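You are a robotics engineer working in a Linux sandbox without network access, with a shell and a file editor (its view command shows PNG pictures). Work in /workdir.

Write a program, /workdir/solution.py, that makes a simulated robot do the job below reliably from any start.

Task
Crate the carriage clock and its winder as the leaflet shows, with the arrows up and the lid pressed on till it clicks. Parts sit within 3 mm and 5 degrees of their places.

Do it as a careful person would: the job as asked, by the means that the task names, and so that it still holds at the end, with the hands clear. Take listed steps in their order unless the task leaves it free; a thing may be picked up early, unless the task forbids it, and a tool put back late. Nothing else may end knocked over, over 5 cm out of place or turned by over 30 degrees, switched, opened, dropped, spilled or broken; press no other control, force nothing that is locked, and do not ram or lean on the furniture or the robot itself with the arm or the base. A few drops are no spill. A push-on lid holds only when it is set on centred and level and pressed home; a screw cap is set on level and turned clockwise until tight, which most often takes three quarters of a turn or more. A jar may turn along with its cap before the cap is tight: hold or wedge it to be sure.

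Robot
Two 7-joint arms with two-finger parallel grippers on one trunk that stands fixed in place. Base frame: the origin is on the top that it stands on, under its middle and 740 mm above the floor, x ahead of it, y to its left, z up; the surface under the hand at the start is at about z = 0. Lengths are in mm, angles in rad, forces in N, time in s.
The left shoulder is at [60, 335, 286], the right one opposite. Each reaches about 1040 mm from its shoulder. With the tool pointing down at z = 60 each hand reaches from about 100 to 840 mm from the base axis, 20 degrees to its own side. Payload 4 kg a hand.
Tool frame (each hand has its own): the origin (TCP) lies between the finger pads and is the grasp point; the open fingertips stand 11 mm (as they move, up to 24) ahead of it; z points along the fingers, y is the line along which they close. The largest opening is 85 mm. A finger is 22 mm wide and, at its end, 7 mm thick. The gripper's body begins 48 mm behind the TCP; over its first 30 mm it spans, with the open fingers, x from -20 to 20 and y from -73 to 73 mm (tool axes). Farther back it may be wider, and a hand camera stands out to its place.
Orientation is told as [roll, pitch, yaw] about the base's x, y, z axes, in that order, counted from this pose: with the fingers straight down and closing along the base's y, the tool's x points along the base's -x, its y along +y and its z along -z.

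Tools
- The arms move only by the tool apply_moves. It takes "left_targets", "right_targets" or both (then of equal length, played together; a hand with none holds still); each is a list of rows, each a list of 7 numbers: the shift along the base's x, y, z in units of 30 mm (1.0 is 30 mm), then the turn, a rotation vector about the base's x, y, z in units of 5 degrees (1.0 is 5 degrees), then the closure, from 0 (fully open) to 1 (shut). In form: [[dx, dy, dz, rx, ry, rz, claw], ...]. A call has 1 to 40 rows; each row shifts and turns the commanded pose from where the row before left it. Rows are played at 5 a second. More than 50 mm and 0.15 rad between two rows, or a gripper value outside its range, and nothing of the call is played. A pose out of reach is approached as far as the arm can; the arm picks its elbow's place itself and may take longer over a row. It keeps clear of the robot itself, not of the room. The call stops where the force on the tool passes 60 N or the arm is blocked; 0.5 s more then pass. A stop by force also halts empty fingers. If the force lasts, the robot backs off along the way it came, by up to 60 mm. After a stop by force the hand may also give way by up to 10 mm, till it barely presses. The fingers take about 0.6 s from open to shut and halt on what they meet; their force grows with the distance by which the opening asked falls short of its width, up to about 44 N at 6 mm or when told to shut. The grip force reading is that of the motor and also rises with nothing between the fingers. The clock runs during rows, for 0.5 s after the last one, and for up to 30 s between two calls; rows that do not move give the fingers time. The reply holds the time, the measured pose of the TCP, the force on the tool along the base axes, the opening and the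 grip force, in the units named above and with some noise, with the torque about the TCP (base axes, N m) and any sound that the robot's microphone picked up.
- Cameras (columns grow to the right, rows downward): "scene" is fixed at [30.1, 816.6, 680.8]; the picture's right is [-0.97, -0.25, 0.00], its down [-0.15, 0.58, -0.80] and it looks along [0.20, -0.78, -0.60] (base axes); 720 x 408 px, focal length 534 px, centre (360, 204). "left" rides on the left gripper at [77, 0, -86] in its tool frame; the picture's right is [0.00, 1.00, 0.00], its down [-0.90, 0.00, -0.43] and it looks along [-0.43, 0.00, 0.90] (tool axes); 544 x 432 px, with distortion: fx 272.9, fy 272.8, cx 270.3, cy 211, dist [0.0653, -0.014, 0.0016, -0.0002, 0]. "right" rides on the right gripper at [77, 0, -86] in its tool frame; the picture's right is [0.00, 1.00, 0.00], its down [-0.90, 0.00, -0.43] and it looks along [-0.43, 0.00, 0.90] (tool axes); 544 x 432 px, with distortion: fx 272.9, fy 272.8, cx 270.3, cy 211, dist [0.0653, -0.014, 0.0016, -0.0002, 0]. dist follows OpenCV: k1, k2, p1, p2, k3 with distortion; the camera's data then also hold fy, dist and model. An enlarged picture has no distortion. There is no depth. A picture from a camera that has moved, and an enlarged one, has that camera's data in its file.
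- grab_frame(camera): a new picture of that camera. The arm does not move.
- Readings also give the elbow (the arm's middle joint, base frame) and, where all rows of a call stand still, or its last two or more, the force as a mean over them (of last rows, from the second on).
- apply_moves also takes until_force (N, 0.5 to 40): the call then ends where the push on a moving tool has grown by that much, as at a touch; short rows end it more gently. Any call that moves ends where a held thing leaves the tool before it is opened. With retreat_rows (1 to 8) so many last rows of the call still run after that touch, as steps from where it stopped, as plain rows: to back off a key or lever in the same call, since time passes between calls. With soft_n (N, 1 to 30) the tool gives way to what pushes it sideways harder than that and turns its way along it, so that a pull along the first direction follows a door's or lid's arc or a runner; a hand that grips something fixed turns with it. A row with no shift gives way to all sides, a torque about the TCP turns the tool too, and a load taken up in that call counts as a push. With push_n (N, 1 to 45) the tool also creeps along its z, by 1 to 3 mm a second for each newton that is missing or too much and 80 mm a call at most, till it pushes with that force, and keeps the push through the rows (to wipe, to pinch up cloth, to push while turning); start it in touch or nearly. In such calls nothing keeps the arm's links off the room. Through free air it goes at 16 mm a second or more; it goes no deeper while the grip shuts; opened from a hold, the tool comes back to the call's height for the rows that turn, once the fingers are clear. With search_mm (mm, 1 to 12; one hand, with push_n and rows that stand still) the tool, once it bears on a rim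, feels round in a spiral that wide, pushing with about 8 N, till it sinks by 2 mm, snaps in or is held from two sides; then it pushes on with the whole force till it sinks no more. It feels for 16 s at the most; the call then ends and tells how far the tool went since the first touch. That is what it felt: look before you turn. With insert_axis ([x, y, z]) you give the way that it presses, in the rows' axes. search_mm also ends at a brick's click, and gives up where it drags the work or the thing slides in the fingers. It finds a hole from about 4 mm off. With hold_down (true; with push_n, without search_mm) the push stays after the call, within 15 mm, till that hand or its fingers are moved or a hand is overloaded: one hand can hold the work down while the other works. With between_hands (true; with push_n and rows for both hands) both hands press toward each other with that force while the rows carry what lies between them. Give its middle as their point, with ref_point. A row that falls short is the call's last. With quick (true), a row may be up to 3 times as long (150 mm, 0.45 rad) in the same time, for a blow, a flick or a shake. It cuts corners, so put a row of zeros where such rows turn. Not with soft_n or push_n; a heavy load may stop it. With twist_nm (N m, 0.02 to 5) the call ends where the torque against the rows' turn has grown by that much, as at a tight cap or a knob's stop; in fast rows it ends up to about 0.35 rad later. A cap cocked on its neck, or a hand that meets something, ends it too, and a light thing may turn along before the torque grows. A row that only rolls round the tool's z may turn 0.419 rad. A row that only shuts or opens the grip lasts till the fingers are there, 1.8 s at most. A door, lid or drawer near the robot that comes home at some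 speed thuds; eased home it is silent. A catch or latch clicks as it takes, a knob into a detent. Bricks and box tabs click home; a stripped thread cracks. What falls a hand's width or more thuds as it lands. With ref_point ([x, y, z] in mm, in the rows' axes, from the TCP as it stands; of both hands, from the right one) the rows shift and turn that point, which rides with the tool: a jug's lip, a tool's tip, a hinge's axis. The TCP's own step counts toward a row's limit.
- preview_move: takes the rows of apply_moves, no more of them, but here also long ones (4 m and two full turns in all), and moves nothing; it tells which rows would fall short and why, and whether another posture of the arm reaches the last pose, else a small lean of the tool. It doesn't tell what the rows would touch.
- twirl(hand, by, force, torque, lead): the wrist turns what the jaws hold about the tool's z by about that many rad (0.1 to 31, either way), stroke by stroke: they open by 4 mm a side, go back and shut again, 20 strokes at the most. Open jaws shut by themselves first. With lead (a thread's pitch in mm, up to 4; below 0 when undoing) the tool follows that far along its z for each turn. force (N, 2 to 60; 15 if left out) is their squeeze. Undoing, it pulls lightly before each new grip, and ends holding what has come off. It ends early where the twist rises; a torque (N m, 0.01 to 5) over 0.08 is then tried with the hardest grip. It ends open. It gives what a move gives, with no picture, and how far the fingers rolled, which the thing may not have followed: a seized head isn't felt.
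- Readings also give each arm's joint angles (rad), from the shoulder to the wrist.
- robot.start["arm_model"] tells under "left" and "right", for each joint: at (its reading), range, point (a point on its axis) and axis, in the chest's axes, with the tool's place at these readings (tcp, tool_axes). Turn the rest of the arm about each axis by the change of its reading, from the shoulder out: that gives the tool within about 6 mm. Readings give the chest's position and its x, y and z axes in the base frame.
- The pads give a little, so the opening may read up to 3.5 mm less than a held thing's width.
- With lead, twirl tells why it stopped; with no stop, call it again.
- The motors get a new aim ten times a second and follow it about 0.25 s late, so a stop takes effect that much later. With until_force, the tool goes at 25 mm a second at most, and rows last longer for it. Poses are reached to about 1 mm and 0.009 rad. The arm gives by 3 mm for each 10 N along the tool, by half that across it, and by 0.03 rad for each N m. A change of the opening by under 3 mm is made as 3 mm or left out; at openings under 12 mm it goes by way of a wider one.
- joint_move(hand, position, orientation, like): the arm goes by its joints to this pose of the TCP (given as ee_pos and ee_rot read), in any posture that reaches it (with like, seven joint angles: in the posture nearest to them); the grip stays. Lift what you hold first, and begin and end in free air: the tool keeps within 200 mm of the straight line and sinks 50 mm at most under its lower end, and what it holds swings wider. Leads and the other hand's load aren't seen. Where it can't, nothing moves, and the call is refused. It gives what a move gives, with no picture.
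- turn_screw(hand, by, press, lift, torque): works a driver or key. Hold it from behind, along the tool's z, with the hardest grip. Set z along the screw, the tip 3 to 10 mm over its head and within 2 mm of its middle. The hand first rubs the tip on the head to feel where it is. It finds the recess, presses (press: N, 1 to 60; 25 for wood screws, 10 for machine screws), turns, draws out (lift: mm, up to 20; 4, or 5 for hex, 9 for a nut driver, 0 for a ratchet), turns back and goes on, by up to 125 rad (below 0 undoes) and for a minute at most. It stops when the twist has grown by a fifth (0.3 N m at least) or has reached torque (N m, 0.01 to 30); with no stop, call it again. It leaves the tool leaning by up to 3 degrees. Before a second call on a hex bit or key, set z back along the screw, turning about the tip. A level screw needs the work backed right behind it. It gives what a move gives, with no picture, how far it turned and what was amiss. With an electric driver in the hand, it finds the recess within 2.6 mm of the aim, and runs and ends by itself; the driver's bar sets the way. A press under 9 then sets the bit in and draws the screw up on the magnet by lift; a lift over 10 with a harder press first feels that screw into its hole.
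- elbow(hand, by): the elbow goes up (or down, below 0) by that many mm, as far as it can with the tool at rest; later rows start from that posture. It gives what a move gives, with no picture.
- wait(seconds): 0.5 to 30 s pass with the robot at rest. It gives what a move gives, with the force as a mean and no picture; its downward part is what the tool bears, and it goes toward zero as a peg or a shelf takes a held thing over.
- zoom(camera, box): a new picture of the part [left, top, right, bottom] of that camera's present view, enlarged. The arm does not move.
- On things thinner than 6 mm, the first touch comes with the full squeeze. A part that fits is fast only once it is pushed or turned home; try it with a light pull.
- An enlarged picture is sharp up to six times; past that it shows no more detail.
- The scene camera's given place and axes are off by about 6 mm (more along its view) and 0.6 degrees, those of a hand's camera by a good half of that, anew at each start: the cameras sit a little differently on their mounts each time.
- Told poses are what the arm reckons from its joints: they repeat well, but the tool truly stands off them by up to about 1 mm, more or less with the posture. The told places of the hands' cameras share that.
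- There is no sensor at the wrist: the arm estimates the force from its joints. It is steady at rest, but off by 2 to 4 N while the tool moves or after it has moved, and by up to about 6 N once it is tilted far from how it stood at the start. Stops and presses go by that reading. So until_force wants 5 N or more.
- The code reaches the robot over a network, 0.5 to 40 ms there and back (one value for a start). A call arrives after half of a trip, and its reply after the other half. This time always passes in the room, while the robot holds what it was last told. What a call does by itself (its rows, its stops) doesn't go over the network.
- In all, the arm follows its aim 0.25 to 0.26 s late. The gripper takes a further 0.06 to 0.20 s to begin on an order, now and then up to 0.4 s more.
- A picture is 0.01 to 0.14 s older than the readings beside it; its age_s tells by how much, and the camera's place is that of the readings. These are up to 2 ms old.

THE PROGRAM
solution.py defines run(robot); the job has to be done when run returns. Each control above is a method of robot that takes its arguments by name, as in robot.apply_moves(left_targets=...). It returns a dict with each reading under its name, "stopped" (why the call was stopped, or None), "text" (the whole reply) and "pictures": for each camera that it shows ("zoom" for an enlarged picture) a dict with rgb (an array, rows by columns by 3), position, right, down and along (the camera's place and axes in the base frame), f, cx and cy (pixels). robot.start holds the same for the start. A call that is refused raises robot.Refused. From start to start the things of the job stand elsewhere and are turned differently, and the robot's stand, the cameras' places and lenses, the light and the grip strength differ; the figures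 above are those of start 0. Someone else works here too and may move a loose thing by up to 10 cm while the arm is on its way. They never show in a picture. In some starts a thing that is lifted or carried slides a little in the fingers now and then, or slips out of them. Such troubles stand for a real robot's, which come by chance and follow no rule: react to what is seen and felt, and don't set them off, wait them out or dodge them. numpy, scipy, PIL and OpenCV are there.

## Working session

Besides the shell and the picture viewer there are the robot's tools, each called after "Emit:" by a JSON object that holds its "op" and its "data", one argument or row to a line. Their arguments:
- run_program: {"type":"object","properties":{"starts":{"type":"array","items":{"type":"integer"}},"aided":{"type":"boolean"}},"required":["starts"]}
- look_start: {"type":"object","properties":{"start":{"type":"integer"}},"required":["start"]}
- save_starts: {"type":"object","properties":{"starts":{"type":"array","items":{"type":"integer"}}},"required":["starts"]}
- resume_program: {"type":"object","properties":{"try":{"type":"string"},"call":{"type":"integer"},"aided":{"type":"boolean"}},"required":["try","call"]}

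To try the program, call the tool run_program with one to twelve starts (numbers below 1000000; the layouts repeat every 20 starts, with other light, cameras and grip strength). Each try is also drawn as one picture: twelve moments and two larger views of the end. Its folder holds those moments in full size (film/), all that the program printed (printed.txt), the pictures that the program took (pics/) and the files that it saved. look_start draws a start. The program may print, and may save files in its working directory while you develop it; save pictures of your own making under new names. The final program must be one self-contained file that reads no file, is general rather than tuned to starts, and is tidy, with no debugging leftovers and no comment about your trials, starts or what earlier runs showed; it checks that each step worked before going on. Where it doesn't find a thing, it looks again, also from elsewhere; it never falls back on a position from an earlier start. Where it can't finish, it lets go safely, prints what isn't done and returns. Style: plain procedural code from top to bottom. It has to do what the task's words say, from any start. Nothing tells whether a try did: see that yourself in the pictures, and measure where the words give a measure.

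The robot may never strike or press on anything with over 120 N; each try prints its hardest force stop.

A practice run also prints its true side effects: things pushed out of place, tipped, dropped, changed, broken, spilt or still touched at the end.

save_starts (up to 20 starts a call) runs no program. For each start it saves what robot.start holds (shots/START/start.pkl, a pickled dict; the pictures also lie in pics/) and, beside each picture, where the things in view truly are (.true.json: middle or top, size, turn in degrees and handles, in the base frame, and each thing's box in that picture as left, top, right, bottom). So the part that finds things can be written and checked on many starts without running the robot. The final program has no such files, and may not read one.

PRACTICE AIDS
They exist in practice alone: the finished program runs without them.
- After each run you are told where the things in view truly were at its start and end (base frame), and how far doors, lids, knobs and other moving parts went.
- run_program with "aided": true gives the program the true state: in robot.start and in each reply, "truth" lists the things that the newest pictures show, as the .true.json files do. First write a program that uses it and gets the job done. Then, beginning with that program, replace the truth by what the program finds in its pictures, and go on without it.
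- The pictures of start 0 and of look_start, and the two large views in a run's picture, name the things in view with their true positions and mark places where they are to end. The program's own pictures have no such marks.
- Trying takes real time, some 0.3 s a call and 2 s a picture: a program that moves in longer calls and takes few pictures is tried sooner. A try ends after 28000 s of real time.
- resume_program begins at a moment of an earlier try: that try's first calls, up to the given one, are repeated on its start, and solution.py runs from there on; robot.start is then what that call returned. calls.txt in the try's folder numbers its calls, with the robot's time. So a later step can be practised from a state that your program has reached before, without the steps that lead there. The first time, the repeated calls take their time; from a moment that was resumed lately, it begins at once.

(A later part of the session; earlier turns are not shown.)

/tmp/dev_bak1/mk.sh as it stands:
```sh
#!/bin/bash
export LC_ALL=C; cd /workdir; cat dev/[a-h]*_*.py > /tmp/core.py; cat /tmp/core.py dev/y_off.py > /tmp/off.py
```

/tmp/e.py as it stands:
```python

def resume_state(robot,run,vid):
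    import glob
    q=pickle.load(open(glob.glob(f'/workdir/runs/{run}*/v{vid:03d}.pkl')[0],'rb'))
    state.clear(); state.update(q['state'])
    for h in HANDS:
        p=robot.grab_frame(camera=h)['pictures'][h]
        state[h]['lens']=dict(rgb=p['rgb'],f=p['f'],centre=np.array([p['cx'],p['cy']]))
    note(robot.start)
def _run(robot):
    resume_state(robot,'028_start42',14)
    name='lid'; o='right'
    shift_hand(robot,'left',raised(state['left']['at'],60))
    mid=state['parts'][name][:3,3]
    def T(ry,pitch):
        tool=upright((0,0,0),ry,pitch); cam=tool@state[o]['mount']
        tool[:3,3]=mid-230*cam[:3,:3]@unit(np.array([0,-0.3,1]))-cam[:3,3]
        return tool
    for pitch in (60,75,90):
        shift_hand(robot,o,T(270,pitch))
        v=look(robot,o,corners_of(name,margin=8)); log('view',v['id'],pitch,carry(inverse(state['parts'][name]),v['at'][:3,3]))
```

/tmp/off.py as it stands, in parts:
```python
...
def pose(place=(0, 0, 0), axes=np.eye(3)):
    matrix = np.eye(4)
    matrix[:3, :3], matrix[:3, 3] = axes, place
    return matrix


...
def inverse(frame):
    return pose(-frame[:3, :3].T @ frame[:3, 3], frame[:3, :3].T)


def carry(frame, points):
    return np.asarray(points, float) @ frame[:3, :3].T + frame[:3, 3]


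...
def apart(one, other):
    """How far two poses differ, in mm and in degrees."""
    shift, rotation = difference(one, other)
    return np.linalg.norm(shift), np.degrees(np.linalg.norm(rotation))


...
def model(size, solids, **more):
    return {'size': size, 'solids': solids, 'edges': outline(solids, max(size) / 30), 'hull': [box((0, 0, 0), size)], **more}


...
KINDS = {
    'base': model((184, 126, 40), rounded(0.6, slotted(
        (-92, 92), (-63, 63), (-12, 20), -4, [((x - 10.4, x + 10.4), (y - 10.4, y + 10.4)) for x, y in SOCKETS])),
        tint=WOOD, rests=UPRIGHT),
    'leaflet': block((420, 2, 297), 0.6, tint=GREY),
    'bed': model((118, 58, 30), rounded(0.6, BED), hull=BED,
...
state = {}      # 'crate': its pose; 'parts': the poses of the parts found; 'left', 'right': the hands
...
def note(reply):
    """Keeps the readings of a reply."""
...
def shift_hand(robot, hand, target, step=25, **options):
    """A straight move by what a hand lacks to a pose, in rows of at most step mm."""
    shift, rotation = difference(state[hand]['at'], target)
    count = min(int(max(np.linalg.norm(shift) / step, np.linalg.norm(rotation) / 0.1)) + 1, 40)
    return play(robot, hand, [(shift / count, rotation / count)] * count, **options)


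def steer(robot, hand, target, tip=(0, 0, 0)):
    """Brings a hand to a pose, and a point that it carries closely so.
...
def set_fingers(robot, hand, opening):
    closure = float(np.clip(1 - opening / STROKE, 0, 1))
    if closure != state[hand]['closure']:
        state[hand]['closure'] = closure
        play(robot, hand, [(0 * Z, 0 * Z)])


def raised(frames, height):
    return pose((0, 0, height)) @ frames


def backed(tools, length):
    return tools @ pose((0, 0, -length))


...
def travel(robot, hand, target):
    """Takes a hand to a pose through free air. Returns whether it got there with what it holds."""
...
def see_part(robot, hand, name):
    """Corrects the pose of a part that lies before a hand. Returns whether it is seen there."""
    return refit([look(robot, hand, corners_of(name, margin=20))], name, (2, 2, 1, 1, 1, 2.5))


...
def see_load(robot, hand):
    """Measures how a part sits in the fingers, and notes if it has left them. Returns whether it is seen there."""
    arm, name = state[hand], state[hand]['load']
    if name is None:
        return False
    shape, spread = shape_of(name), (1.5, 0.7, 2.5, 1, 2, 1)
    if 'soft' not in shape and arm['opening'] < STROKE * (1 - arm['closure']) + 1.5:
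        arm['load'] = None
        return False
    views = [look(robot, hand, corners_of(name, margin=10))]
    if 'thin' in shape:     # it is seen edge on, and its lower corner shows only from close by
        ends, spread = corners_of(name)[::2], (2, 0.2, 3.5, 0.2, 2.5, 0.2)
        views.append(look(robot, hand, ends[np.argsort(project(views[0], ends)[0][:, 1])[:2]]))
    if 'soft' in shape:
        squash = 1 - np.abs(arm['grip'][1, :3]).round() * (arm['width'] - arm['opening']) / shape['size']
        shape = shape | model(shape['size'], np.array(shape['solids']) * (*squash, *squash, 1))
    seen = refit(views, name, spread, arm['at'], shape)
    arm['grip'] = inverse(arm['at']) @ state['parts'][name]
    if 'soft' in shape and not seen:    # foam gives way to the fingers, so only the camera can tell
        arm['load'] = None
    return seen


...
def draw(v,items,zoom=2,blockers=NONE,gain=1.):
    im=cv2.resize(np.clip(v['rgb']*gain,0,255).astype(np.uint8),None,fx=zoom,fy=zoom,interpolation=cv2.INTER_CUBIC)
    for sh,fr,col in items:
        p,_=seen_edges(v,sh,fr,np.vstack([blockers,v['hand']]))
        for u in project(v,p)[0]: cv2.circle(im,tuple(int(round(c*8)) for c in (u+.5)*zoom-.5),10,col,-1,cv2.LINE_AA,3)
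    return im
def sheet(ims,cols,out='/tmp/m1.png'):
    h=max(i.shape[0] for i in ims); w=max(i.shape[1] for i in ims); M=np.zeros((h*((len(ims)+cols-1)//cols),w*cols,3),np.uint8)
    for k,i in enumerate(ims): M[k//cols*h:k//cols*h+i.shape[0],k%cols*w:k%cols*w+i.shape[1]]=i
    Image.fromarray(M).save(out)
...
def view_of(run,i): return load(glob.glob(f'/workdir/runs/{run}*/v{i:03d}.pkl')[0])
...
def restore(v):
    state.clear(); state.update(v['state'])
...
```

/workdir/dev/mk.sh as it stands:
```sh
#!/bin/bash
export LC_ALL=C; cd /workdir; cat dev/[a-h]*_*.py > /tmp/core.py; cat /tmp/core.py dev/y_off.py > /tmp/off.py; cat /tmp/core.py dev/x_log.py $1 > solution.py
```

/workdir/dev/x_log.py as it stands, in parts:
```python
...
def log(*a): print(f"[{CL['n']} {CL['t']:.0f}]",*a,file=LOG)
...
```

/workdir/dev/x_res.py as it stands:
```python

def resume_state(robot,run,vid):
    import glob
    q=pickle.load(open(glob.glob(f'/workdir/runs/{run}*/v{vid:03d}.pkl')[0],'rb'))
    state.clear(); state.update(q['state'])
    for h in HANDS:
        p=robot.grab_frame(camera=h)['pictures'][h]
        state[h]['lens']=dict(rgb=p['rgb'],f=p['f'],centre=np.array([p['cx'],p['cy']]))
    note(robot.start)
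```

```bash
cd /workdir; dev/lg 031_start47 "plan foam bed n 6" 30 1 | grep "see_part"; dev/vs 031_start47 3 f30 39 f34; echo; dev/lg 031_start43 . 200 | grep "62, 40, 72\|inspect\|right_way\|plan" | cut -c1-150 | head -50
```

```text
[56 94] refit #12 see_part v[21] sup [1.0] n 192 d [0.5 0.7] [-219.2 36.3 28.9 0.4 0.3 11.5] 
[62 100] refit #13 see_part v[22] sup [1.0] n 180 d [0.4 0.2] [-219.1 36.7 29 0.6 0.3 11.5] 

[13 23] search (62, 40, 72) v[5] 0.36 [-356.4 212.45 19.58 90.94 1.88 -9.2] 1.1s
[15 27] search (62, 40, 72) v[6] 0.48 [-352.74 212.1 40.31 22.38 2.4 81.34] 1.1s
[24 44] fit #2 right_way_round v[9, 10] sup 1.00 n 260 d [0.16 0.08] [-209.76 5.18 27.79 0.12 -0.54 -0.18] 
[24 44] inspect -> True 1.3s
[24 44] plan foam bed n 114 final True right w 58 o 80.0 slant 1/0 goal [0 0 69 0 0 0.] 
[55 78] plan winder n 8 final True left w 24 o 46.0 slant 15/15 goal [47 0 89 0 0 0.] 
[98 140] search (62, 40, 72) v[30, 31] 0.35 [-357.74 213.83 18.86 90.27 0.77 -9.68] 2.3s
[101 150] search (62, 40, 72) v[30, 31, 32] 0.39 [-358.3 214.65 16.21 90.16 -0.09 -9.73] 4.5s
[101 150] fit #19 right_way_round v[32] sup 0.50 n 69 d [1.56 0.08] [-354.06 215.19 17.38 -90.38 -0.49 80.17] 
[104 162] search (62, 40, 72) v[30, 31, 32, 33] 0.39 [-358.54 214.75 16.48 90.07 0.23 -9.63] 6.8s
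[104 162] fit #20 right_way_round v[32] sup 0.48 n 67 d [0.56 0.09] [-355.46 215.33 15.32 -89.47 -0.19 80.11] 
[104 162] inspect -> False 18.6s
[107 178] search (62, 40, 72) v[34] 0.34 [-358.99 211.53 37.11 10.09 -2.94 81.64] 
[109 181] search (62, 40, 72) v[35] 0.44 [-358.42 215.54 19.6 94.11 1.46 -9.84] 1.2s
[114 200] search (62, 40, 72) v[36, 37] 0.51 [-357.46 217.05 18.36 90.08 -0.37 170.05] 2.6s
[116 206] search (62, 40, 72) v[36, 37, 38] 0.48 [-358.13 214.23 18.09 89.97 -0.88 -9.99] 4.5s
[116 206] fit #21 right_way_round v[38] sup 0.64 n 69 d [0.82 0.11] [-361.35 214.6 17.99 -88.82 -0.32 -99.75] 
[119 219] search (62, 40, 72) v[36, 37, 38, 39] 0.51 [-357.5 217.03 18.2 90.18 0.87 170.1] 7.2s
[119 219] fit #22 right_way_round v[39] sup 0.59 n 69 d [0.47 0.04] [-357.24 212.43 21.43 -90.79 0.92 80.05] 
[119 219] fit #23 right_way_round v[38] sup 0.81 n 69 d [2.03 0.24] [-358.61 212.1 22.62 -88.31 -0.92 -99.91] 
[119 219] inspect -> False 19.6s
[122 233] search (62, 40, 72) v[40] 0.45 [-356.32 211.01 36.97 -4.97 3.02 -99.51] 1.1s
[129 248] search (62, 40, 72) v[41, 42] 0.53 [-358.31 215.06 17.33 90.82 -0.1 -9.87] 3.1s
[129 248] fit #24 right_way_round v[41] sup 0.47 n 63 d [0.57 0.05] [-358.73 214.03 18.43 -90.53 -0.23 170.28] 
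[131 254] search (62, 40, 72) v[41, 42, 43] 0.48 [-358.02 214.25 18.24 90.6 0.11 -10.06] 5.0s
[131 254] fit #25 right_way_round v[41] sup 0.47 n 63 d [0.57 0.05] [-358.91 214.06 18.39 -90.45 -0.42 170.18] 
[133 265] search (62, 40, 72) v[41, 42, 43, 44] 0.50 [-358.35 214.38 17.93 90.36 -1.53 -10.25] 9.2s
[133 265] fit #26 right_way_round v[44] sup 0.55 n 69 d [1.39 0.38] [-357.22 213.02 18.24 91.69 0.25 -100.19] 
[133 265] fit #27 right_way_round v[44] sup 0.73 n 69 d [0.89 0.07] [-355.22 212.94 19.27 -91.3 -0.25 79.77] 
[133 265] inspect -> False 23.0s
[136 281] search (62, 40, 72) v[45] 0.41 [-358.59 214.62 17.5 92.02 0.16 -10.11] 1.1s
```

View /tmp/m1.png

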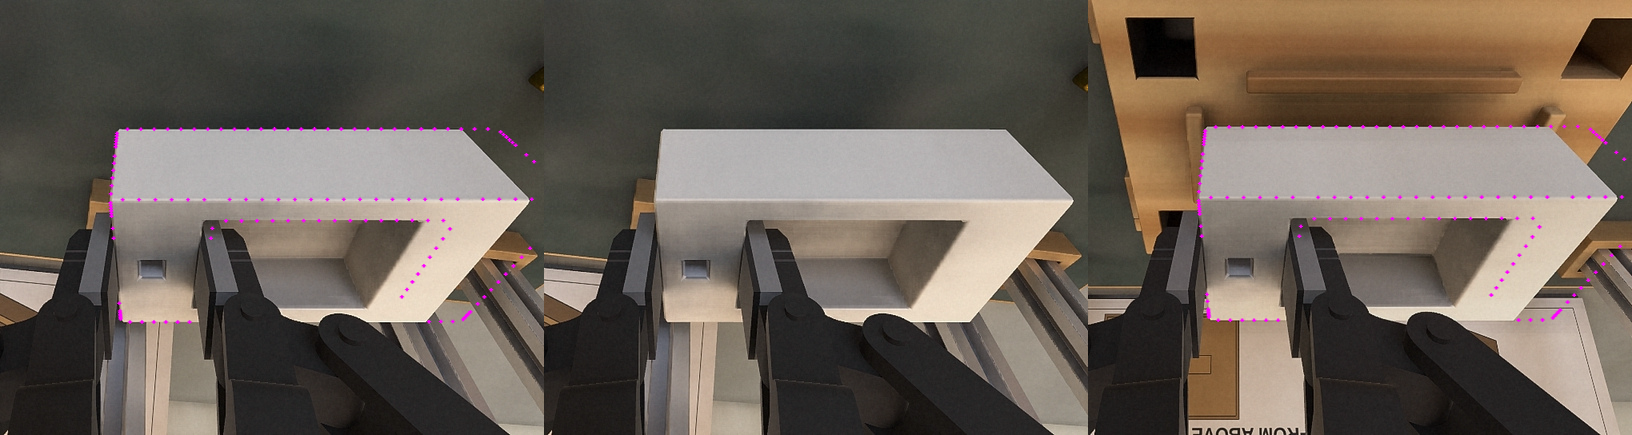

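```bash
cd /workdir; python - <<'E'
p='/workdir/dev/h_work.py'; s=open(p).read()
s=s.replace('''    if 'soft' in shape:
        squash = 1 - np.abs(arm['grip'][1, :3]).round() * (arm['width'] - arm['opening']) / shape['size']
        shape = shape | model(shape['size'], np.array(shape['solids']) * (*squash, *squash, 1))
''','''    if 'soft' in shape:     # it shrinks toward the middle of the fingers
        shrink, solids = np.abs(arm['grip'][1, :3]).round() * (1 - arm['opening'] / arm['width']), np.array(shape['solids'])
        solids[:, :6] -= np.c_[(solids[:, :3] - inverse(arm['grip'])[:3, 3]) * shrink, solids[:, 3:6] * shrink]
        shape = shape | model(shape['size'], solids)
''')
open(p,'w').write(s)
E
cat > /tmp/e1.py <<'E'
def _run(robot):
    resume_state(robot,'031_start47',22)
    h='right'; arm=state[h]; name='foam bed'; arm['width']=27
    see_part(robot,h,name)
    grasp=inverse(state['parts'][name])@backed(arm['at'],-34)
    for ask in (20,17,12,5,17,12):
        see_part(robot,h,name)
        here=state['parts'][name]; tool=here@grasp
        steer(robot,h,backed(tool,32)); shift_hand(robot,h,tool,step=4,until_force=12)
        set_fingers(robot,h,ask); r=note(robot.wait(seconds=0.5)); log('ASK',ask,r['right_opening'],r['right_finger_force'])
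        arm.update(load=name,grip=inverse(grasp))
        r=shift_hand(robot,h,raised(arm['at'],45),step=8); log('  lifted',r['right_opening'],r['right_finger_force'],r['stopped'],see_load(robot,h))
        if arm['load']:
            g=arm['grip']; up=arm['at']
            travel(robot,h,pose((-60,0,90))@up); travel(robot,h,up); r=note(robot.wait(seconds=0.5))
            log('  carried',r['right_opening'],r['right_finger_force'],see_load(robot,h),apart(g,arm['grip']))
            shift_hand(robot,h,here@inverse(arm['grip']),step=4,until_force=10)
        arm['load']=None; set_fingers(robot,h,37); shift_hand(robot,h,backed(tool,32)); state['parts'][name]=here
E
cat dev/x_res.py /tmp/e1.py > /tmp/e.py; bash dev/mk.sh /tmp/e.py; python - <<'E'
exec(open('/tmp/off.py').read())
ims=[]
for i in (36,37,38,39,41,44):
    v=view_of('031_start43',i); restore(v); F=state['crate']@pose((-357.5,217,18.5),Rotation.from_euler('xyz',(90,0,170),degrees=True).as_matrix())
    print(i,v['who'],carry(inverse(F),v['at'][:3,3]))
    ims.append(draw(v,[(KINDS['clock'],F,(255,0,255))],1))
sheet(ims,3)
E
```

```text
36 left [  10.21  196.72 -135.96]
37 left [ 16.34 196.99  60.02]
38 left [-144.59  164.57  -12.96]
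39 left [147.19 164.67 -23.29]
41 left [   8.24  220.36 -153.92]
44 left [139.6  220.67 -32.48]
```

Emit:
{"op": "resume_program", "data": {
  "try": "031_start47",
  "call": 62,
  "aided": true
}}

```text
start 47: the program ran to its end; ended at 210 s after 99 calls; force stops 0; side effects: none; picture: runs/032_start47/film.png
truly, at the start (base frame, mm): foam bed middle [369.0, 201.0, 29.0], turned -77.0 degrees; carriage clock middle [311.0, 323.0, 50.0], turned -17.0 degrees; clock winder middle [250.0, 325.0, 43.0], turned -90.0 degrees; foam cap middle [172.0, 28.0, 23.0], turned -90.0 degrees; corner post middle [435.0, 150.0, 78.0], turned -90.0 degrees; corner post middle [435.0, 215.0, 78.0], turned -90.0 degrees; corner post middle [435.0, 280.0, 78.0], turned -90.0 degrees; corner post middle [435.0, 345.0, 78.0], turned -90.0 degrees; long panel middle [450.0, -230.0, 61.0], turned -90.0 degrees; short panel middle [450.0, -375.0, 61.0], turned -90.0 degrees; long panel middle [395.0, -230.0, 61.0], turned -90.0 degrees; short panel middle [395.0, -375.0, 61.0], turned -90.0 degrees; crate lid middle [239.0, -342.0, 31.0], turned 115.0 degrees; crate leaflet middle [611.0, -15.0, 133.0], turned -90.0 degrees; crate base middle [335.0, -20.0, 37.0], turned -90.0 degrees; crate job board middle [335.0, -20.0, 15.0], turned -90.0 degrees
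truly, at the end (base frame, mm): foam bed middle [370.0, 198.0, 29.0], turned -79.0 degrees; carriage clock middle [311.0, 323.0, 50.0], turned -17.0 degrees; clock winder middle [250.0, 325.0, 43.0], turned -90.0 degrees; foam cap middle [172.0, 28.0, 23.0], turned -90.0 degrees; corner post middle [435.0, 150.0, 78.0], turned -90.0 degrees; corner post middle [435.0, 215.0, 78.0], turned -90.0 degrees; corner post middle [435.0, 280.0, 78.0], turned -90.0 degrees; corner post middle [435.0, 345.0, 78.0], turned -90.0 degrees; long panel middle [450.0, -230.0, 61.0], turned -90.0 degrees; short panel middle [450.0, -375.0, 61.0], turned -90.0 degrees; long panel middle [395.0, -230.0, 61.0], turned -90.0 degrees; short panel middle [395.0, -375.0, 61.0], turned -90.0 degrees; crate lid middle [239.0, -342.0, 31.0], turned 115.0 degrees; crate base middle [335.0, -20.0, 37.0], turned -90.0 degrees; crate job board middle [335.0, -20.0, 15.0], turned -90.0 degrees; towel middle [322.0, 636.0, 21.0], its own corners [[286.0, 609.0, 3.0], [371.0, 531.0, 3.0], [350.0, 793.0, 5.0], [188.0, 637.0, 4.0]], 30% lying open
 t 210 pics 19 cpu 1
```

```bash
cd /workdir; dev/lg 032 . 100 | grep -v "wait" | cut -c1-140
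```

```text
[3 0] refit #0 see_part v[1] sup [1.0] n 190 d [0.7 0.2] [-218.6 36.6 28.8 0.6 0.2 11.5] 
[4 0] refit #1 see_part v[2] sup [1.0] n 190 d [0.1 0.] [-218.6 36.7 28.8 0.6 0.2 11.5] 
[9 107] ASK 20 21.8 4.1
[11 109] refit #2 see_load v[3] sup [1.0] n 139 d [0.7 0.2] [-218.8 36.9 74.6 0.7 0.4 11.7] 
[11 109] lifted 21.8 4.2 None True
[15 112] refit #3 see_load v[4] sup [1.0] n 139 d [0.1 0.1] [-218.7 36.3 74.6 0.7 0.3 11.7] 
[15 112] carried 21.8 3.4 True (np.float64(0.0539805915363756), np.float64(0.08212879059865172))
[19 117] refit #4 see_part v[5] sup [1.0] n 180 d [0.2 0.1] [-218.7 36.7 28.9 0.5 0.1 11.5] 
[26 126] ASK 17 19.7 8.2
[28 128] refit #5 see_load v[6] sup [1.0] n 126 d [1.3 0.6] [-219 36.8 73.8 0.7 0.6 11.6] 
[28 128] lifted 19.7 7.2 None True
[32 132] refit #6 see_load v[7] sup [0.99] n 126 d [0.1 0.1] [-218.8 36.7 73.7 0.6 0.6 11.6] 
[32 132] carried 19.7 7.6 True (np.float64(0.10799602976353513), np.float64(0.11156724726026122))
[36 137] refit #7 see_part v[8] sup [1.0] n 180 d [0.6 0.1] [-218.4 36.2 28.7 0.6 0.2 11.5] 
[41 143] ASK 12 18.0 15.9
[43 145] refit #8 see_load v[9] sup [1.0] n 121 d [1 0.5] [-218.4 36.7 73.4 0.7 0.4 11.7] 
[43 145] lifted 17.7 13.8 None True
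[47 148] refit #9 see_load v[10] sup [1.0] n 121 d [0.1 0.2] [-218.3 36.7 73.5 0.7 0.2 11.6] 
[47 148] carried 17.7 13.5 True (np.float64(0.08352265194916171), np.float64(0.1830487449390479))
[51 153] refit #10 see_part v[11] sup [1.0] n 180 d [0.5 0.1] [-217.8 36.3 28.7 0.5 0.1 11.6] 
[58 162] ASK 5 16.7 20.4
[60 164] refit #11 see_load v[12] sup [1.0] n 114 d [1.8 1.] [-218.5 35.5 76 0.6 -0.8 11.3] 
[60 164] lifted 16.3 20.4 None True
[64 168] refit #12 see_load v[13] sup [1.0] n 114 d [0.2 0.2] [-218.7 35.4 76.2 0.8 -0.8 11.3] 
[64 168] carried 16.3 20.8 True (np.float64(0.1995058964235741), np.float64(0.15955024393324568))
[68 172] refit #13 see_part v[14] sup [1.0] n 179 d [1.1 0.1] [-218.6 37.1 29 0.6 0.2 11.6] 
[75 182] ASK 17 19.7 8.1
[77 183] refit #14 see_load v[15] sup [0.99] n 126 d [1.7 0.7] [-218.9 37.3 73.3 0.8 0.9 12.] 
[77 183] lifted 19.7 7.5 None True
[81 187] refit #15 see_load v[16] sup [0.99] n 127 d [0.1 0.1] [-218.9 37.6 73.2 0.8 0.6 12.] 
[81 187] carried 19.7 7.5 True (np.float64(0.10319270302177927), np.float64(0.1467088936456946))
[85 192] refit #16 see_part v[17] sup [1.0] n 191 d [0.8 0.4] [-218.4 36.3 28.8 0.7 0.2 11.3] 
[90 199] ASK 12 18.0 15.8
[92 201] refit #17 see_load v[18] sup [0.99] n 120 d [0.4 0.3] [-219.3 36.4 73.6 0.8 0.5 11.4] 
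[92 201] lifted 17.7 14.4 None True
[96 204] refit #18 see_load v[19] sup [1.0] n 120 d [0.1 0.1] [-219.6 36.4 73.6 0.8 0.4 11.4] 
[96 204] carried 17.7 14.4 True (np.float64(0.1280116969826672), np.float64(0.1333509604207814))
```

View /tmp/m1.png

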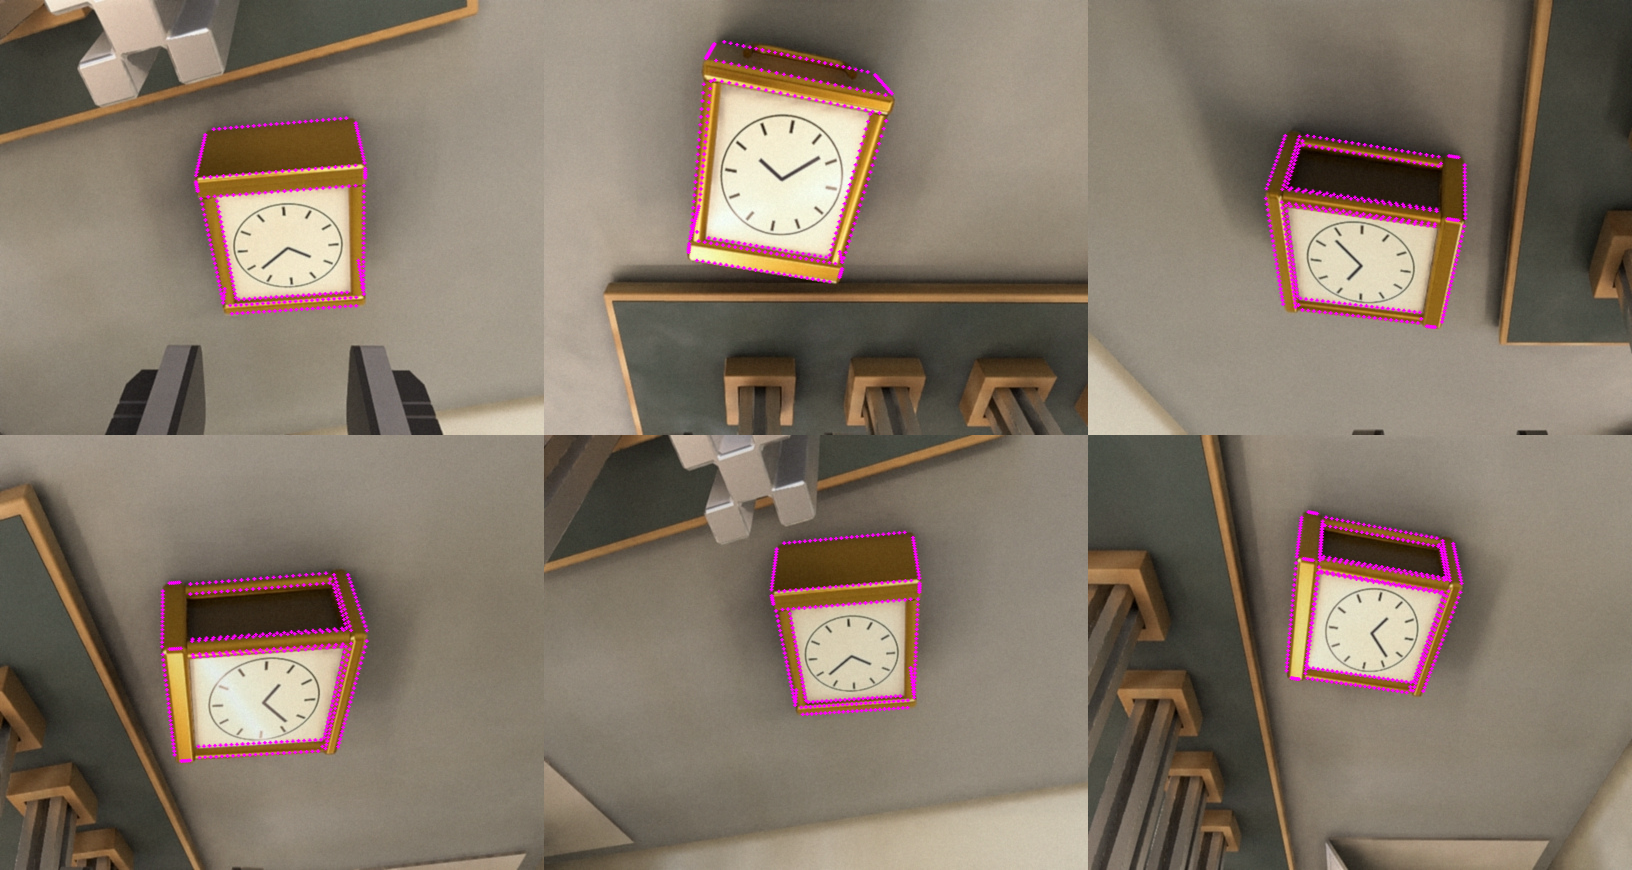

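```bash
cd /workdir; ls dev; wc -l dev/*.py; cat dev/a_head.py dev/b_geom.py dev/c_parts.py
```

```text
a_head.py
b_geom.py
c_parts.py
d_arm.py
e_edges.py
ef_find.py
f_look.py
g_plan.py
h_work.py
lg
lib0.py
mk.sh
mont.py
ortho.py
survey.pkl
vs
x_exp.py
x_exp2.py
x_log.py
x_res.py
x_util.py
y_fake.py
y_off.py
   16 dev/a_head.py
   97 dev/b_geom.py
  168 dev/c_parts.py
  261 dev/d_arm.py
  128 dev/e_edges.py
   94 dev/ef_find.py
  198 dev/f_look.py
   84 dev/g_plan.py
  285 dev/h_work.py
   67 dev/lib0.py
    9 dev/mont.py
   20 dev/ortho.py
   17 dev/x_exp.py
   34 dev/x_exp2.py
   64 dev/x_log.py
    9 dev/x_res.py
   10 dev/x_util.py
   17 dev/y_fake.py
   52 dev/y_off.py
 1630 total
"""Crates a carriage clock and its winder: bed, winder, clock, cap, posts, panels, lid.

Poses are 4 x 4 matrices in the robot's base frame, lengths are in mm. A part's own frame lies at
the middle of its bounding box, x along its long side, z up. The crate's frame lies on the bench
under the middle of the crate base, x to the robot's right, y away from the robot.
"""
import functools
import itertools

import cv2
import numpy as np
from scipy.sparse.csgraph import dijkstra
from scipy.spatial.transform import Rotation

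X, Y, Z = np.eye(3)
SIDES = (-1, 1)


# ---------------------------------------------------------------- poses and boxes

def pose(place=(0, 0, 0), axes=np.eye(3)):
    matrix = np.eye(4)
    matrix[:3, :3], matrix[:3, 3] = axes, place
    return matrix


def turn(vector):
    return Rotation.from_rotvec(vector).as_matrix()


def spin(degrees, axis=Z):
    return pose(axes=turn(np.radians(degrees) * axis))


def inverse(frame):
    return pose(-frame[:3, :3].T @ frame[:3, 3], frame[:3, :3].T)


def carry(frame, points):
    return np.asarray(points, float) @ frame[:3, :3].T + frame[:3, 3]


def unit(vectors):
    return vectors / (np.linalg.norm(vectors, axis=-1, keepdims=True) + 1e-12)


def difference(start, end):
    """The shift and the rotation vector that lead from one pose to another."""
    return end[:3, 3] - start[:3, 3], Rotation.from_matrix(end[:3, :3] @ start[:3, :3].T).as_rotvec()


def apart(one, other):
    """How far two poses differ, in mm and in degrees."""
    shift, rotation = difference(one, other)
    return np.linalg.norm(shift), np.degrees(np.linalg.norm(rotation))


def tilt_of(frame):
    return np.degrees(np.arccos(np.clip(frame[2, 2], -1, 1)))


def yaw_of(frame):
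    return np.degrees(np.arctan2(frame[1, 0], frame[0, 0]))


def box(middle, size):
    return (*middle, *(np.array(size) / 2))


def span(x, y, z):
    return box([np.mean(x), np.mean(y), np.mean(z)], [np.ptp(x), np.ptp(y), np.ptp(z)])


def placed(frame, boxes):
    """Boxes given in a frame, as rows of middle, half sizes and axes in the base frame."""
    boxes = np.array(boxes, float).reshape(-1, 6)
    return np.hstack([carry(frame, boxes[:, :3]), boxes[:, 3:], np.tile(frame[:3, :3].ravel(), (len(boxes), 1))])


NOTHING = np.zeros((0, 15))


def moved(frames, boxes):
    """Placed boxes carried by each of several frames."""
    result = np.empty((len(frames), *boxes.shape))
    result[..., :3] = boxes[:, :3] @ frames[:, :3, :3].transpose(0, 2, 1) + frames[:, None, :3, 3]
    result[..., 3:6] = boxes[:, 3:6]
    result[..., 6:] = (frames[:, None, :3, :3] @ boxes[:, 6:].reshape(-1, 3, 3)).reshape(len(frames), len(boxes), 9)
    return result


def distances(points, boxes):
    """From each point to each box."""
    axes = boxes[:, 6:].reshape(-1, 3, 3).transpose(2, 1, 0)
    return np.sqrt(sum(np.maximum(np.abs(points @ axes[k] - (boxes[:, :3].T * axes[k]).sum(0)) - boxes[:, 3 + k], 0) ** 2
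                       for k in range(3)))


def clearance(frames, boxes, obstacles, enough=25):
    """For each frame, the least gap between the boxes that it carries and the obstacles."""
    mine = moved(frames, boxes).reshape(-1, 15)
    near, other = np.nonzero(distances(mine[:, :3], obstacles)
                             < np.linalg.norm(mine[:, 3:6], axis=1)[:, None] + enough)
    a, b = mine[near], obstacles[other]
    axes_a, axes_b = (v[:, 6:].reshape(-1, 3, 3).transpose(0, 2, 1) for v in (a, b))
    lines = unit(np.concatenate([axes_a, axes_b, np.cross(axes_a[:, :, None], axes_b[:, None]).reshape(-1, 9, 3)], 1))
    gaps = (np.abs(lines @ (b[:, :3] - a[:, :3])[..., None])
            - np.abs(lines @ axes_a.transpose(0, 2, 1)) @ a[:, 3:6, None]
            - np.abs(lines @ axes_b.transpose(0, 2, 1)) @ b[:, 3:6, None])[..., 0]
    gaps[np.linalg.norm(lines, axis=2) < 0.99] = -np.inf
    least = np.full(len(frames), float(enough))
    np.minimum.at(least, near // len(boxes), gaps.max(1))
    return least


# ---------------------------------------------------------------- the parts and the room

MAT, DECK, RIM = 14, 54, 149        # heights of the board's mat, the base's deck and the posts' tops
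SOCKETS = [(72 * a, 43 * b) for b in (1, -1) for a in (1, -1)]


def rounded(radius, boxes):
    return [(*entry, radius) for entry in boxes]


def slotted(x, y, z, floor, holes):
    """A block with square-cornered holes, given by their x and y ranges, that reach down to a floor."""
    xs, ys = (sorted({*limits, *(v for hole in holes for v in hole[k])}) for k, limits in enumerate((x, y)))
    cells = itertools.product(itertools.pairwise(xs), itertools.pairwise(ys))
    return [span(x, y, (z[0], floor))] + [
        span(u, v, (floor, z[1])) for u, v in cells
        if not any(a[0] < np.mean(u) < a[1] and b[0] < np.mean(v) < b[1] for a, b in holes)]


def within(points, boxes):
    return (np.abs(points[:, None] - boxes[:, :3]) < boxes[:, 3:6]).all(2).any(1)


def outline(solids, spacing):
    """Points on the outer edges of a union of rounded boxes, as rows of place, two face normals and radius."""
    solids, rows = np.array(solids, float), []
    for solid, k, a, b in itertools.product(solids, range(3), SIDES, SIDES):
        along, one, two = np.roll(np.eye(3), -k, 0) * [[1], [a], [b]]
        length = solid[3 + k] - solid[6] - 0.5
        count = max(round(2 * length / spacing), 6) if length > 1 else 0
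        for share in (np.arange(count) + 0.5) / count * 2 - 1:
            rows.append([*(solid[:3] + (one + two) * solid[3:6] + along * length * share), *one, *two, solid[6]])
    rows = np.array(rows)
    buried = [within(rows[:, :3] + 0.1 * (a * rows[:, 3:6] + b * rows[:, 6:9]), solids) for a, b in ((1, 1), (1, -1), (-1, 1))]
    return rows[~np.any(buried, axis=0)]


def rim(corners, normal, spacing):
    """Edge points like those of outline round a flat, convex face."""
    rows, corners = [], np.array(corners, float)
    for start, end in zip(corners, np.roll(corners, 1, 0)):
        outward = unit(np.cross(end - start, normal))
        outward *= np.sign(outward @ (start - corners.mean(0)))
        count = max(round(np.linalg.norm(end - start) / spacing), 1)
        rows += [[*(start + (end - start) * (k + 0.5) / count), *normal, *outward, 0.3] for k in range(count)]
    return np.array(rows)


# ranges of log(red / green), of log(blue / green) and of the brightness over that of the surroundings
WOOD, BRASS = ((0.12, 0.7), (-1.05, -0.22), (0, 99)), ((-0.05, 0.8), (-9, -0.62), (0, 99))
WHITE, BLUE = ((-0.15, 0.27), (-0.38, 0.2), (1.45, 99)), ((-9, -0.18), (0.03, 9), (0, 99))
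GREY = ((-0.2, 0.27), (-0.38, 0.25), (0, 99))
UPRIGHT, LEANING, LYING = [pose()], [spin(18, X), spin(18, Y)], [spin(90, X), spin(90, Y)]
HALF_TURNS = [pose(), spin(180)]

HANDLE = rounded(1.3, [span((-12, 12), (10.6, 13.4), (33, 35.8))]
                 + [span((a * 16.6, a * 19.4), (-3, 8), (33, 35.8)) for a in SIDES])
PLATES = rounded(1.9, [span((-30.7, 30.7), (-19.8, 19.8), z) for z in ((-36, -26.7), (27.4, 33.4))])
CASE = rounded(0, [span((-28.5, 28.5), (-16.3, 16.3), (-33, 30))])
PILLARS = rounded(3, [box((27.45 * a, 16.3 * b, 0), (6, 6, 60)) for a in SIDES for b in SIDES])
PANES = np.vstack([rim([s * ahead + t * aside + z * Z for t, z in ((-1, -26.7), (1, -26.7), (1, 27.4), (-1, 27.4))], s * unit(ahead), 2.4)
                   for ahead, aside in ((16.3 * Y, 24.7 * X), (28.5 * X, 13.8 * Y)) for s in SIDES]) * ([1] * 6 + [-1] * 3 + [0])
BOW = [(x * s, z) for s in SIDES for x, z in [(4, 5), (12, 11), (12, 22), (9, 25)][::s]]
SHAFT = rounded(3.5, [span((-3.5, 3.5), (-3.5, 3.5), (-28, 8))])
BED = slotted((-59, 59), (-29, 29), (-15, 15), -5, [((-32, 32), (-21, 21))])
LID = [span((-88, 88), (-59, 59), (-17, -3)), span((-55, 55), (-11, 11), (-5, 17))]
POST = [box((0, 0, 0), (8, 8, 119))] + [box((6.55 * a, 6.55 * b, 0), (6.7, 6.7, 119)) for a in SIDES for b in SIDES]


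def model(size, solids, **more):
    return {'size': size, 'solids': solids, 'edges': outline(solids, max(size) / 30), 'hull': [box((0, 0, 0), size)], **more}


def block(size, radius, **more):
    return model(size, rounded(radius, [box((0, 0, 0), size)]), **more)


# size: the bounding box; solids: rounded boxes for the cameras; hull: boxes to keep clear of;
# rests: the ways it may lie; alike: the turns that leave it as good as before;
# twins: the turns that only its mark tells apart; holds: closing axis, width and point for the pads;
# depth: how far it goes into its place
KINDS = {
    'base': model((184, 126, 40), rounded(0.6, slotted(
        (-92, 92), (-63, 63), (-12, 20), -4, [((x - 10.4, x + 10.4), (y - 10.4, y + 10.4)) for x, y in SOCKETS])),
        tint=WOOD, rests=UPRIGHT),
    'leaflet': block((420, 2, 297), 0.6, tint=GREY),
    'bed': model((118, 58, 30), rounded(0.6, BED), hull=BED,
                 tint=WHITE, rests=UPRIGHT, alike=UPRIGHT, twins=HALF_TURNS, depth=6, soft=True,
                 mark=model((9, 9, 1), rounded(0.1, [span((42.5, 51.5), (-4.5, 4.5), (14.9, 15.1))])),
                 holds=[(Y, 58, (x, 0, 5)) for x in (0, -15, 15, -30, 30, -45, 45)] + [(X, 27, (45.5 * s, 0, 9)) for s in SIDES]),
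    'winder': model((24, 7, 50), rounded(0, [span((-11.5, 11.5), (-2, 2), (11, 22)), span((-2.4, 2.4), (-2.4, 2.4), (-25, 5))]),
                    edges=np.vstack([outline(SHAFT, 1.5)] + [rim([(x, 2 * s, z) for x, z in BOW], s * Y, 1.5) for s in SIDES]
                                    + [rim([(3.5 * np.cos(a), 3.5 * np.sin(a), -25) for a in np.arange(0, 6.2, 0.3)], -Z, 1)]),
                    hull=[span((-12, 12), (-2, 2), (5, 25)), span((-3.5, 3.5), (-3.5, 3.5), (-25, 5))],
                    tint=BRASS, rests=LYING[:1], alike=HALF_TURNS, depth=20,
                    holds=[(X, 24, (0, 0, z)) for z in (20, 23)]),
    'clock': model((62, 40, 72), PLATES + CASE, edges=np.vstack([outline(PLATES + CASE + PILLARS, 2.4), PANES]),
                   plain=model((62, 40, 72), rounded(1.7, [span((-31, 31), (-20, 20), (-36, 33))])),
                   tint=BRASS, rests=UPRIGHT + LEANING + LYING, alike=UPRIGHT, depth=20, mark=model((40, 20, 3), HANDLE),
                   twins=[pose((0, 0, -1.5)) @ spin(90 * k, Y) @ half @ pose((0, 0, 1.5)) for k in range(4) for half in HALF_TURNS],
                   holds=[(Y, 40, (x, 0, z)) for x in (0, -14, 14) for z in (22, 30)]
                   + [(X, 62, (0, y, z)) for z in (24, 12, 0) for y in (0, -8, 8)] + [(Z, 72, (x, 0, 0)) for x in (0, -14, 14)]),
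    'cap': block((84, 58, 23), 0.6, tint=BLUE, rests=UPRIGHT + LEANING, alike=HALF_TURNS, depth=12, soft=True,
                 holds=[(Y, 58, (x, 0, z)) for z in (3, 9) for x in (0, -18, 18)]),
    'post': model((20, 20, 119), rounded(0.4, POST), hull=POST, tint=WHITE, rests=LYING[:1] + UPRIGHT,
                  alike=[spin(90 * k) for k in range(4)], depth=24,
                  holds=[(axis, 20, (0, 0, z)) for axis in (X, Y) for z in (42, 25)]),
    'long panel': block((134, 5, 94), 0.5, tint=WOOD, rests=LYING[:1], alike=HALF_TURNS, depth=95, thin=True, short=15,
                        holds=[(Y, 5, (0, 0, 44))]),
    'short panel': block((76, 5, 94), 0.5, tint=WOOD, rests=LYING[:1], alike=HALF_TURNS, depth=95, thin=True,
                         holds=[(Y, 5, (0, 0, 34))]),
    'lid': model((176, 118, 34), rounded(0.5, LID[:1]) + rounded(2, LID[1:]), hull=LID,
                 tint=WOOD, rests=UPRIGHT, alike=HALF_TURNS, depth=8,
                 holds=[(Y, 22, (x, 0, z)) for x in (0, -15, 15) for z in (10, 15)]),
}

# name: kind, its place in the finished crate, the parts that it goes into, and where the job board
# keeps it (None: it lies loose)
PARTS = {
    'base': ('base', pose((0, 0, DECK - 20)), [], None),
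    'foam bed': ('bed', pose((0, 0, DECK + 15)), ['base'], None),
    'winder': ('winder', pose((47, 0, 89)), ['foam bed'], pose((-345, -85, 43))),
    'clock': ('clock', pose((0, 0, 100)), ['foam bed'], None),
    'foam cap': ('cap', pose((0, 0, 135.5)), ['clock'], None),
    **{f'post {i + 1}': ('post', pose((*SOCKETS[i], RIM - 59.5)), ['base'], pose((-170 - 65 * i, 100, 77.5))) for i in range(4)},
    'far panel': ('long panel', pose((0, 43, DECK + 47)), ['post 1', 'post 2'], pose((210, 60, MAT + 47))),
    'near panel': ('long panel', pose((0, -43, DECK + 47)), ['post 3', 'post 4'], pose((210, 115, MAT + 47))),
    'left panel': ('short panel', pose((-72, 0, DECK + 47)) @ spin(90), ['post 2', 'post 4'], pose((355, 60, MAT + 47))),
    'right panel': ('short panel', pose((72, 0, DECK + 47)) @ spin(90), ['post 1', 'post 3'], pose((355, 115, MAT + 47))),
    'lid': ('lid', pose((0, 0, RIM + 9)), [f'post {i + 1}' for i in range(4)], None),
}

BOARD = span((-440, 440), (-155, 155), (0, MAT))
FIXTURES = ([span((s * 62, s * 101), (t * 33, t * 72), (MAT, 30)) for s in SIDES for t in SIDES]
            + [box((-170 - 65 * i, 100, 22), (34, 34, 16)) for i in range(4)] + [box((-345, -85, 22), (22, 22, 16))]
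            + [box((x + s * reach, y, 20), (16, 20, 12)) for x, reach in ((210, 45), (355, 19)) for y in (60, 115)
               for s in SIDES])
ROOM = ([span((-900, 900), (60, 420), (654, 1200)), span((-900, 900), (64, 105), (642, 654))]       # shelf
        + [span((x - 14, x + 14), (105, 420), (615, 654)) for x in (-775, -262, 262, 775)]          # brackets
        + [span((-900, 900), (400, 500), (0, 1200)), span((820, 900), (-900, 500), (0, 1200)),      # walls
           span((-790, -560), (-150, 90), (0, 55)), span((495, 740), (-120, 50), (0, 110))])        # cloths
LEAFLET = pose((0, 250, 132.5)) @ spin(-27, X)      # about where its sheet leans
BENCH = placed(pose(), [span((-1500, 1500), (-1500, 1500), (-50, 0))])
ROBOT = placed(pose(), [box((60, 330 * s, 170), (96, 96, 340)) for s in SIDES]
               + [box((0, 0, 50), (90, 90, 100)), span((-90, 65), (-32, 32), (70, 130)), span((-110, 35), (-25, 25), (130, 420))])

state = {}      # 'crate': its pose; 'parts': the poses of the parts found; 'left', 'right': the hands


def shape_of(name):
    return KINDS[PARTS[name][0]]


def things(without=()):
    """The robot's trunk and the things on the bench that have been found, as placed boxes."""
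    found = [ROBOT] + [placed(frame, shape_of(name)['hull']) for name, frame in state['parts'].items() if name not in without]
    return np.vstack(found if state['crate'] is None else found + [placed(state['crate'], FIXTURES), state['leaflet']])


def obstacles(without=(), floor=True):
    """All that the arms have to keep clear of."""
    if state['crate'] is None:
        room = placed(pose(), [span((345, 900), (-1200, 1200), (642, 1200)), span((90, 700), (-1200, 1200), (0, 150))])
    else:
        room = placed(state['crate'], ROOM + [BOARD] * floor)
    return np.vstack([things(without), room] + [BENCH] * floor)
```

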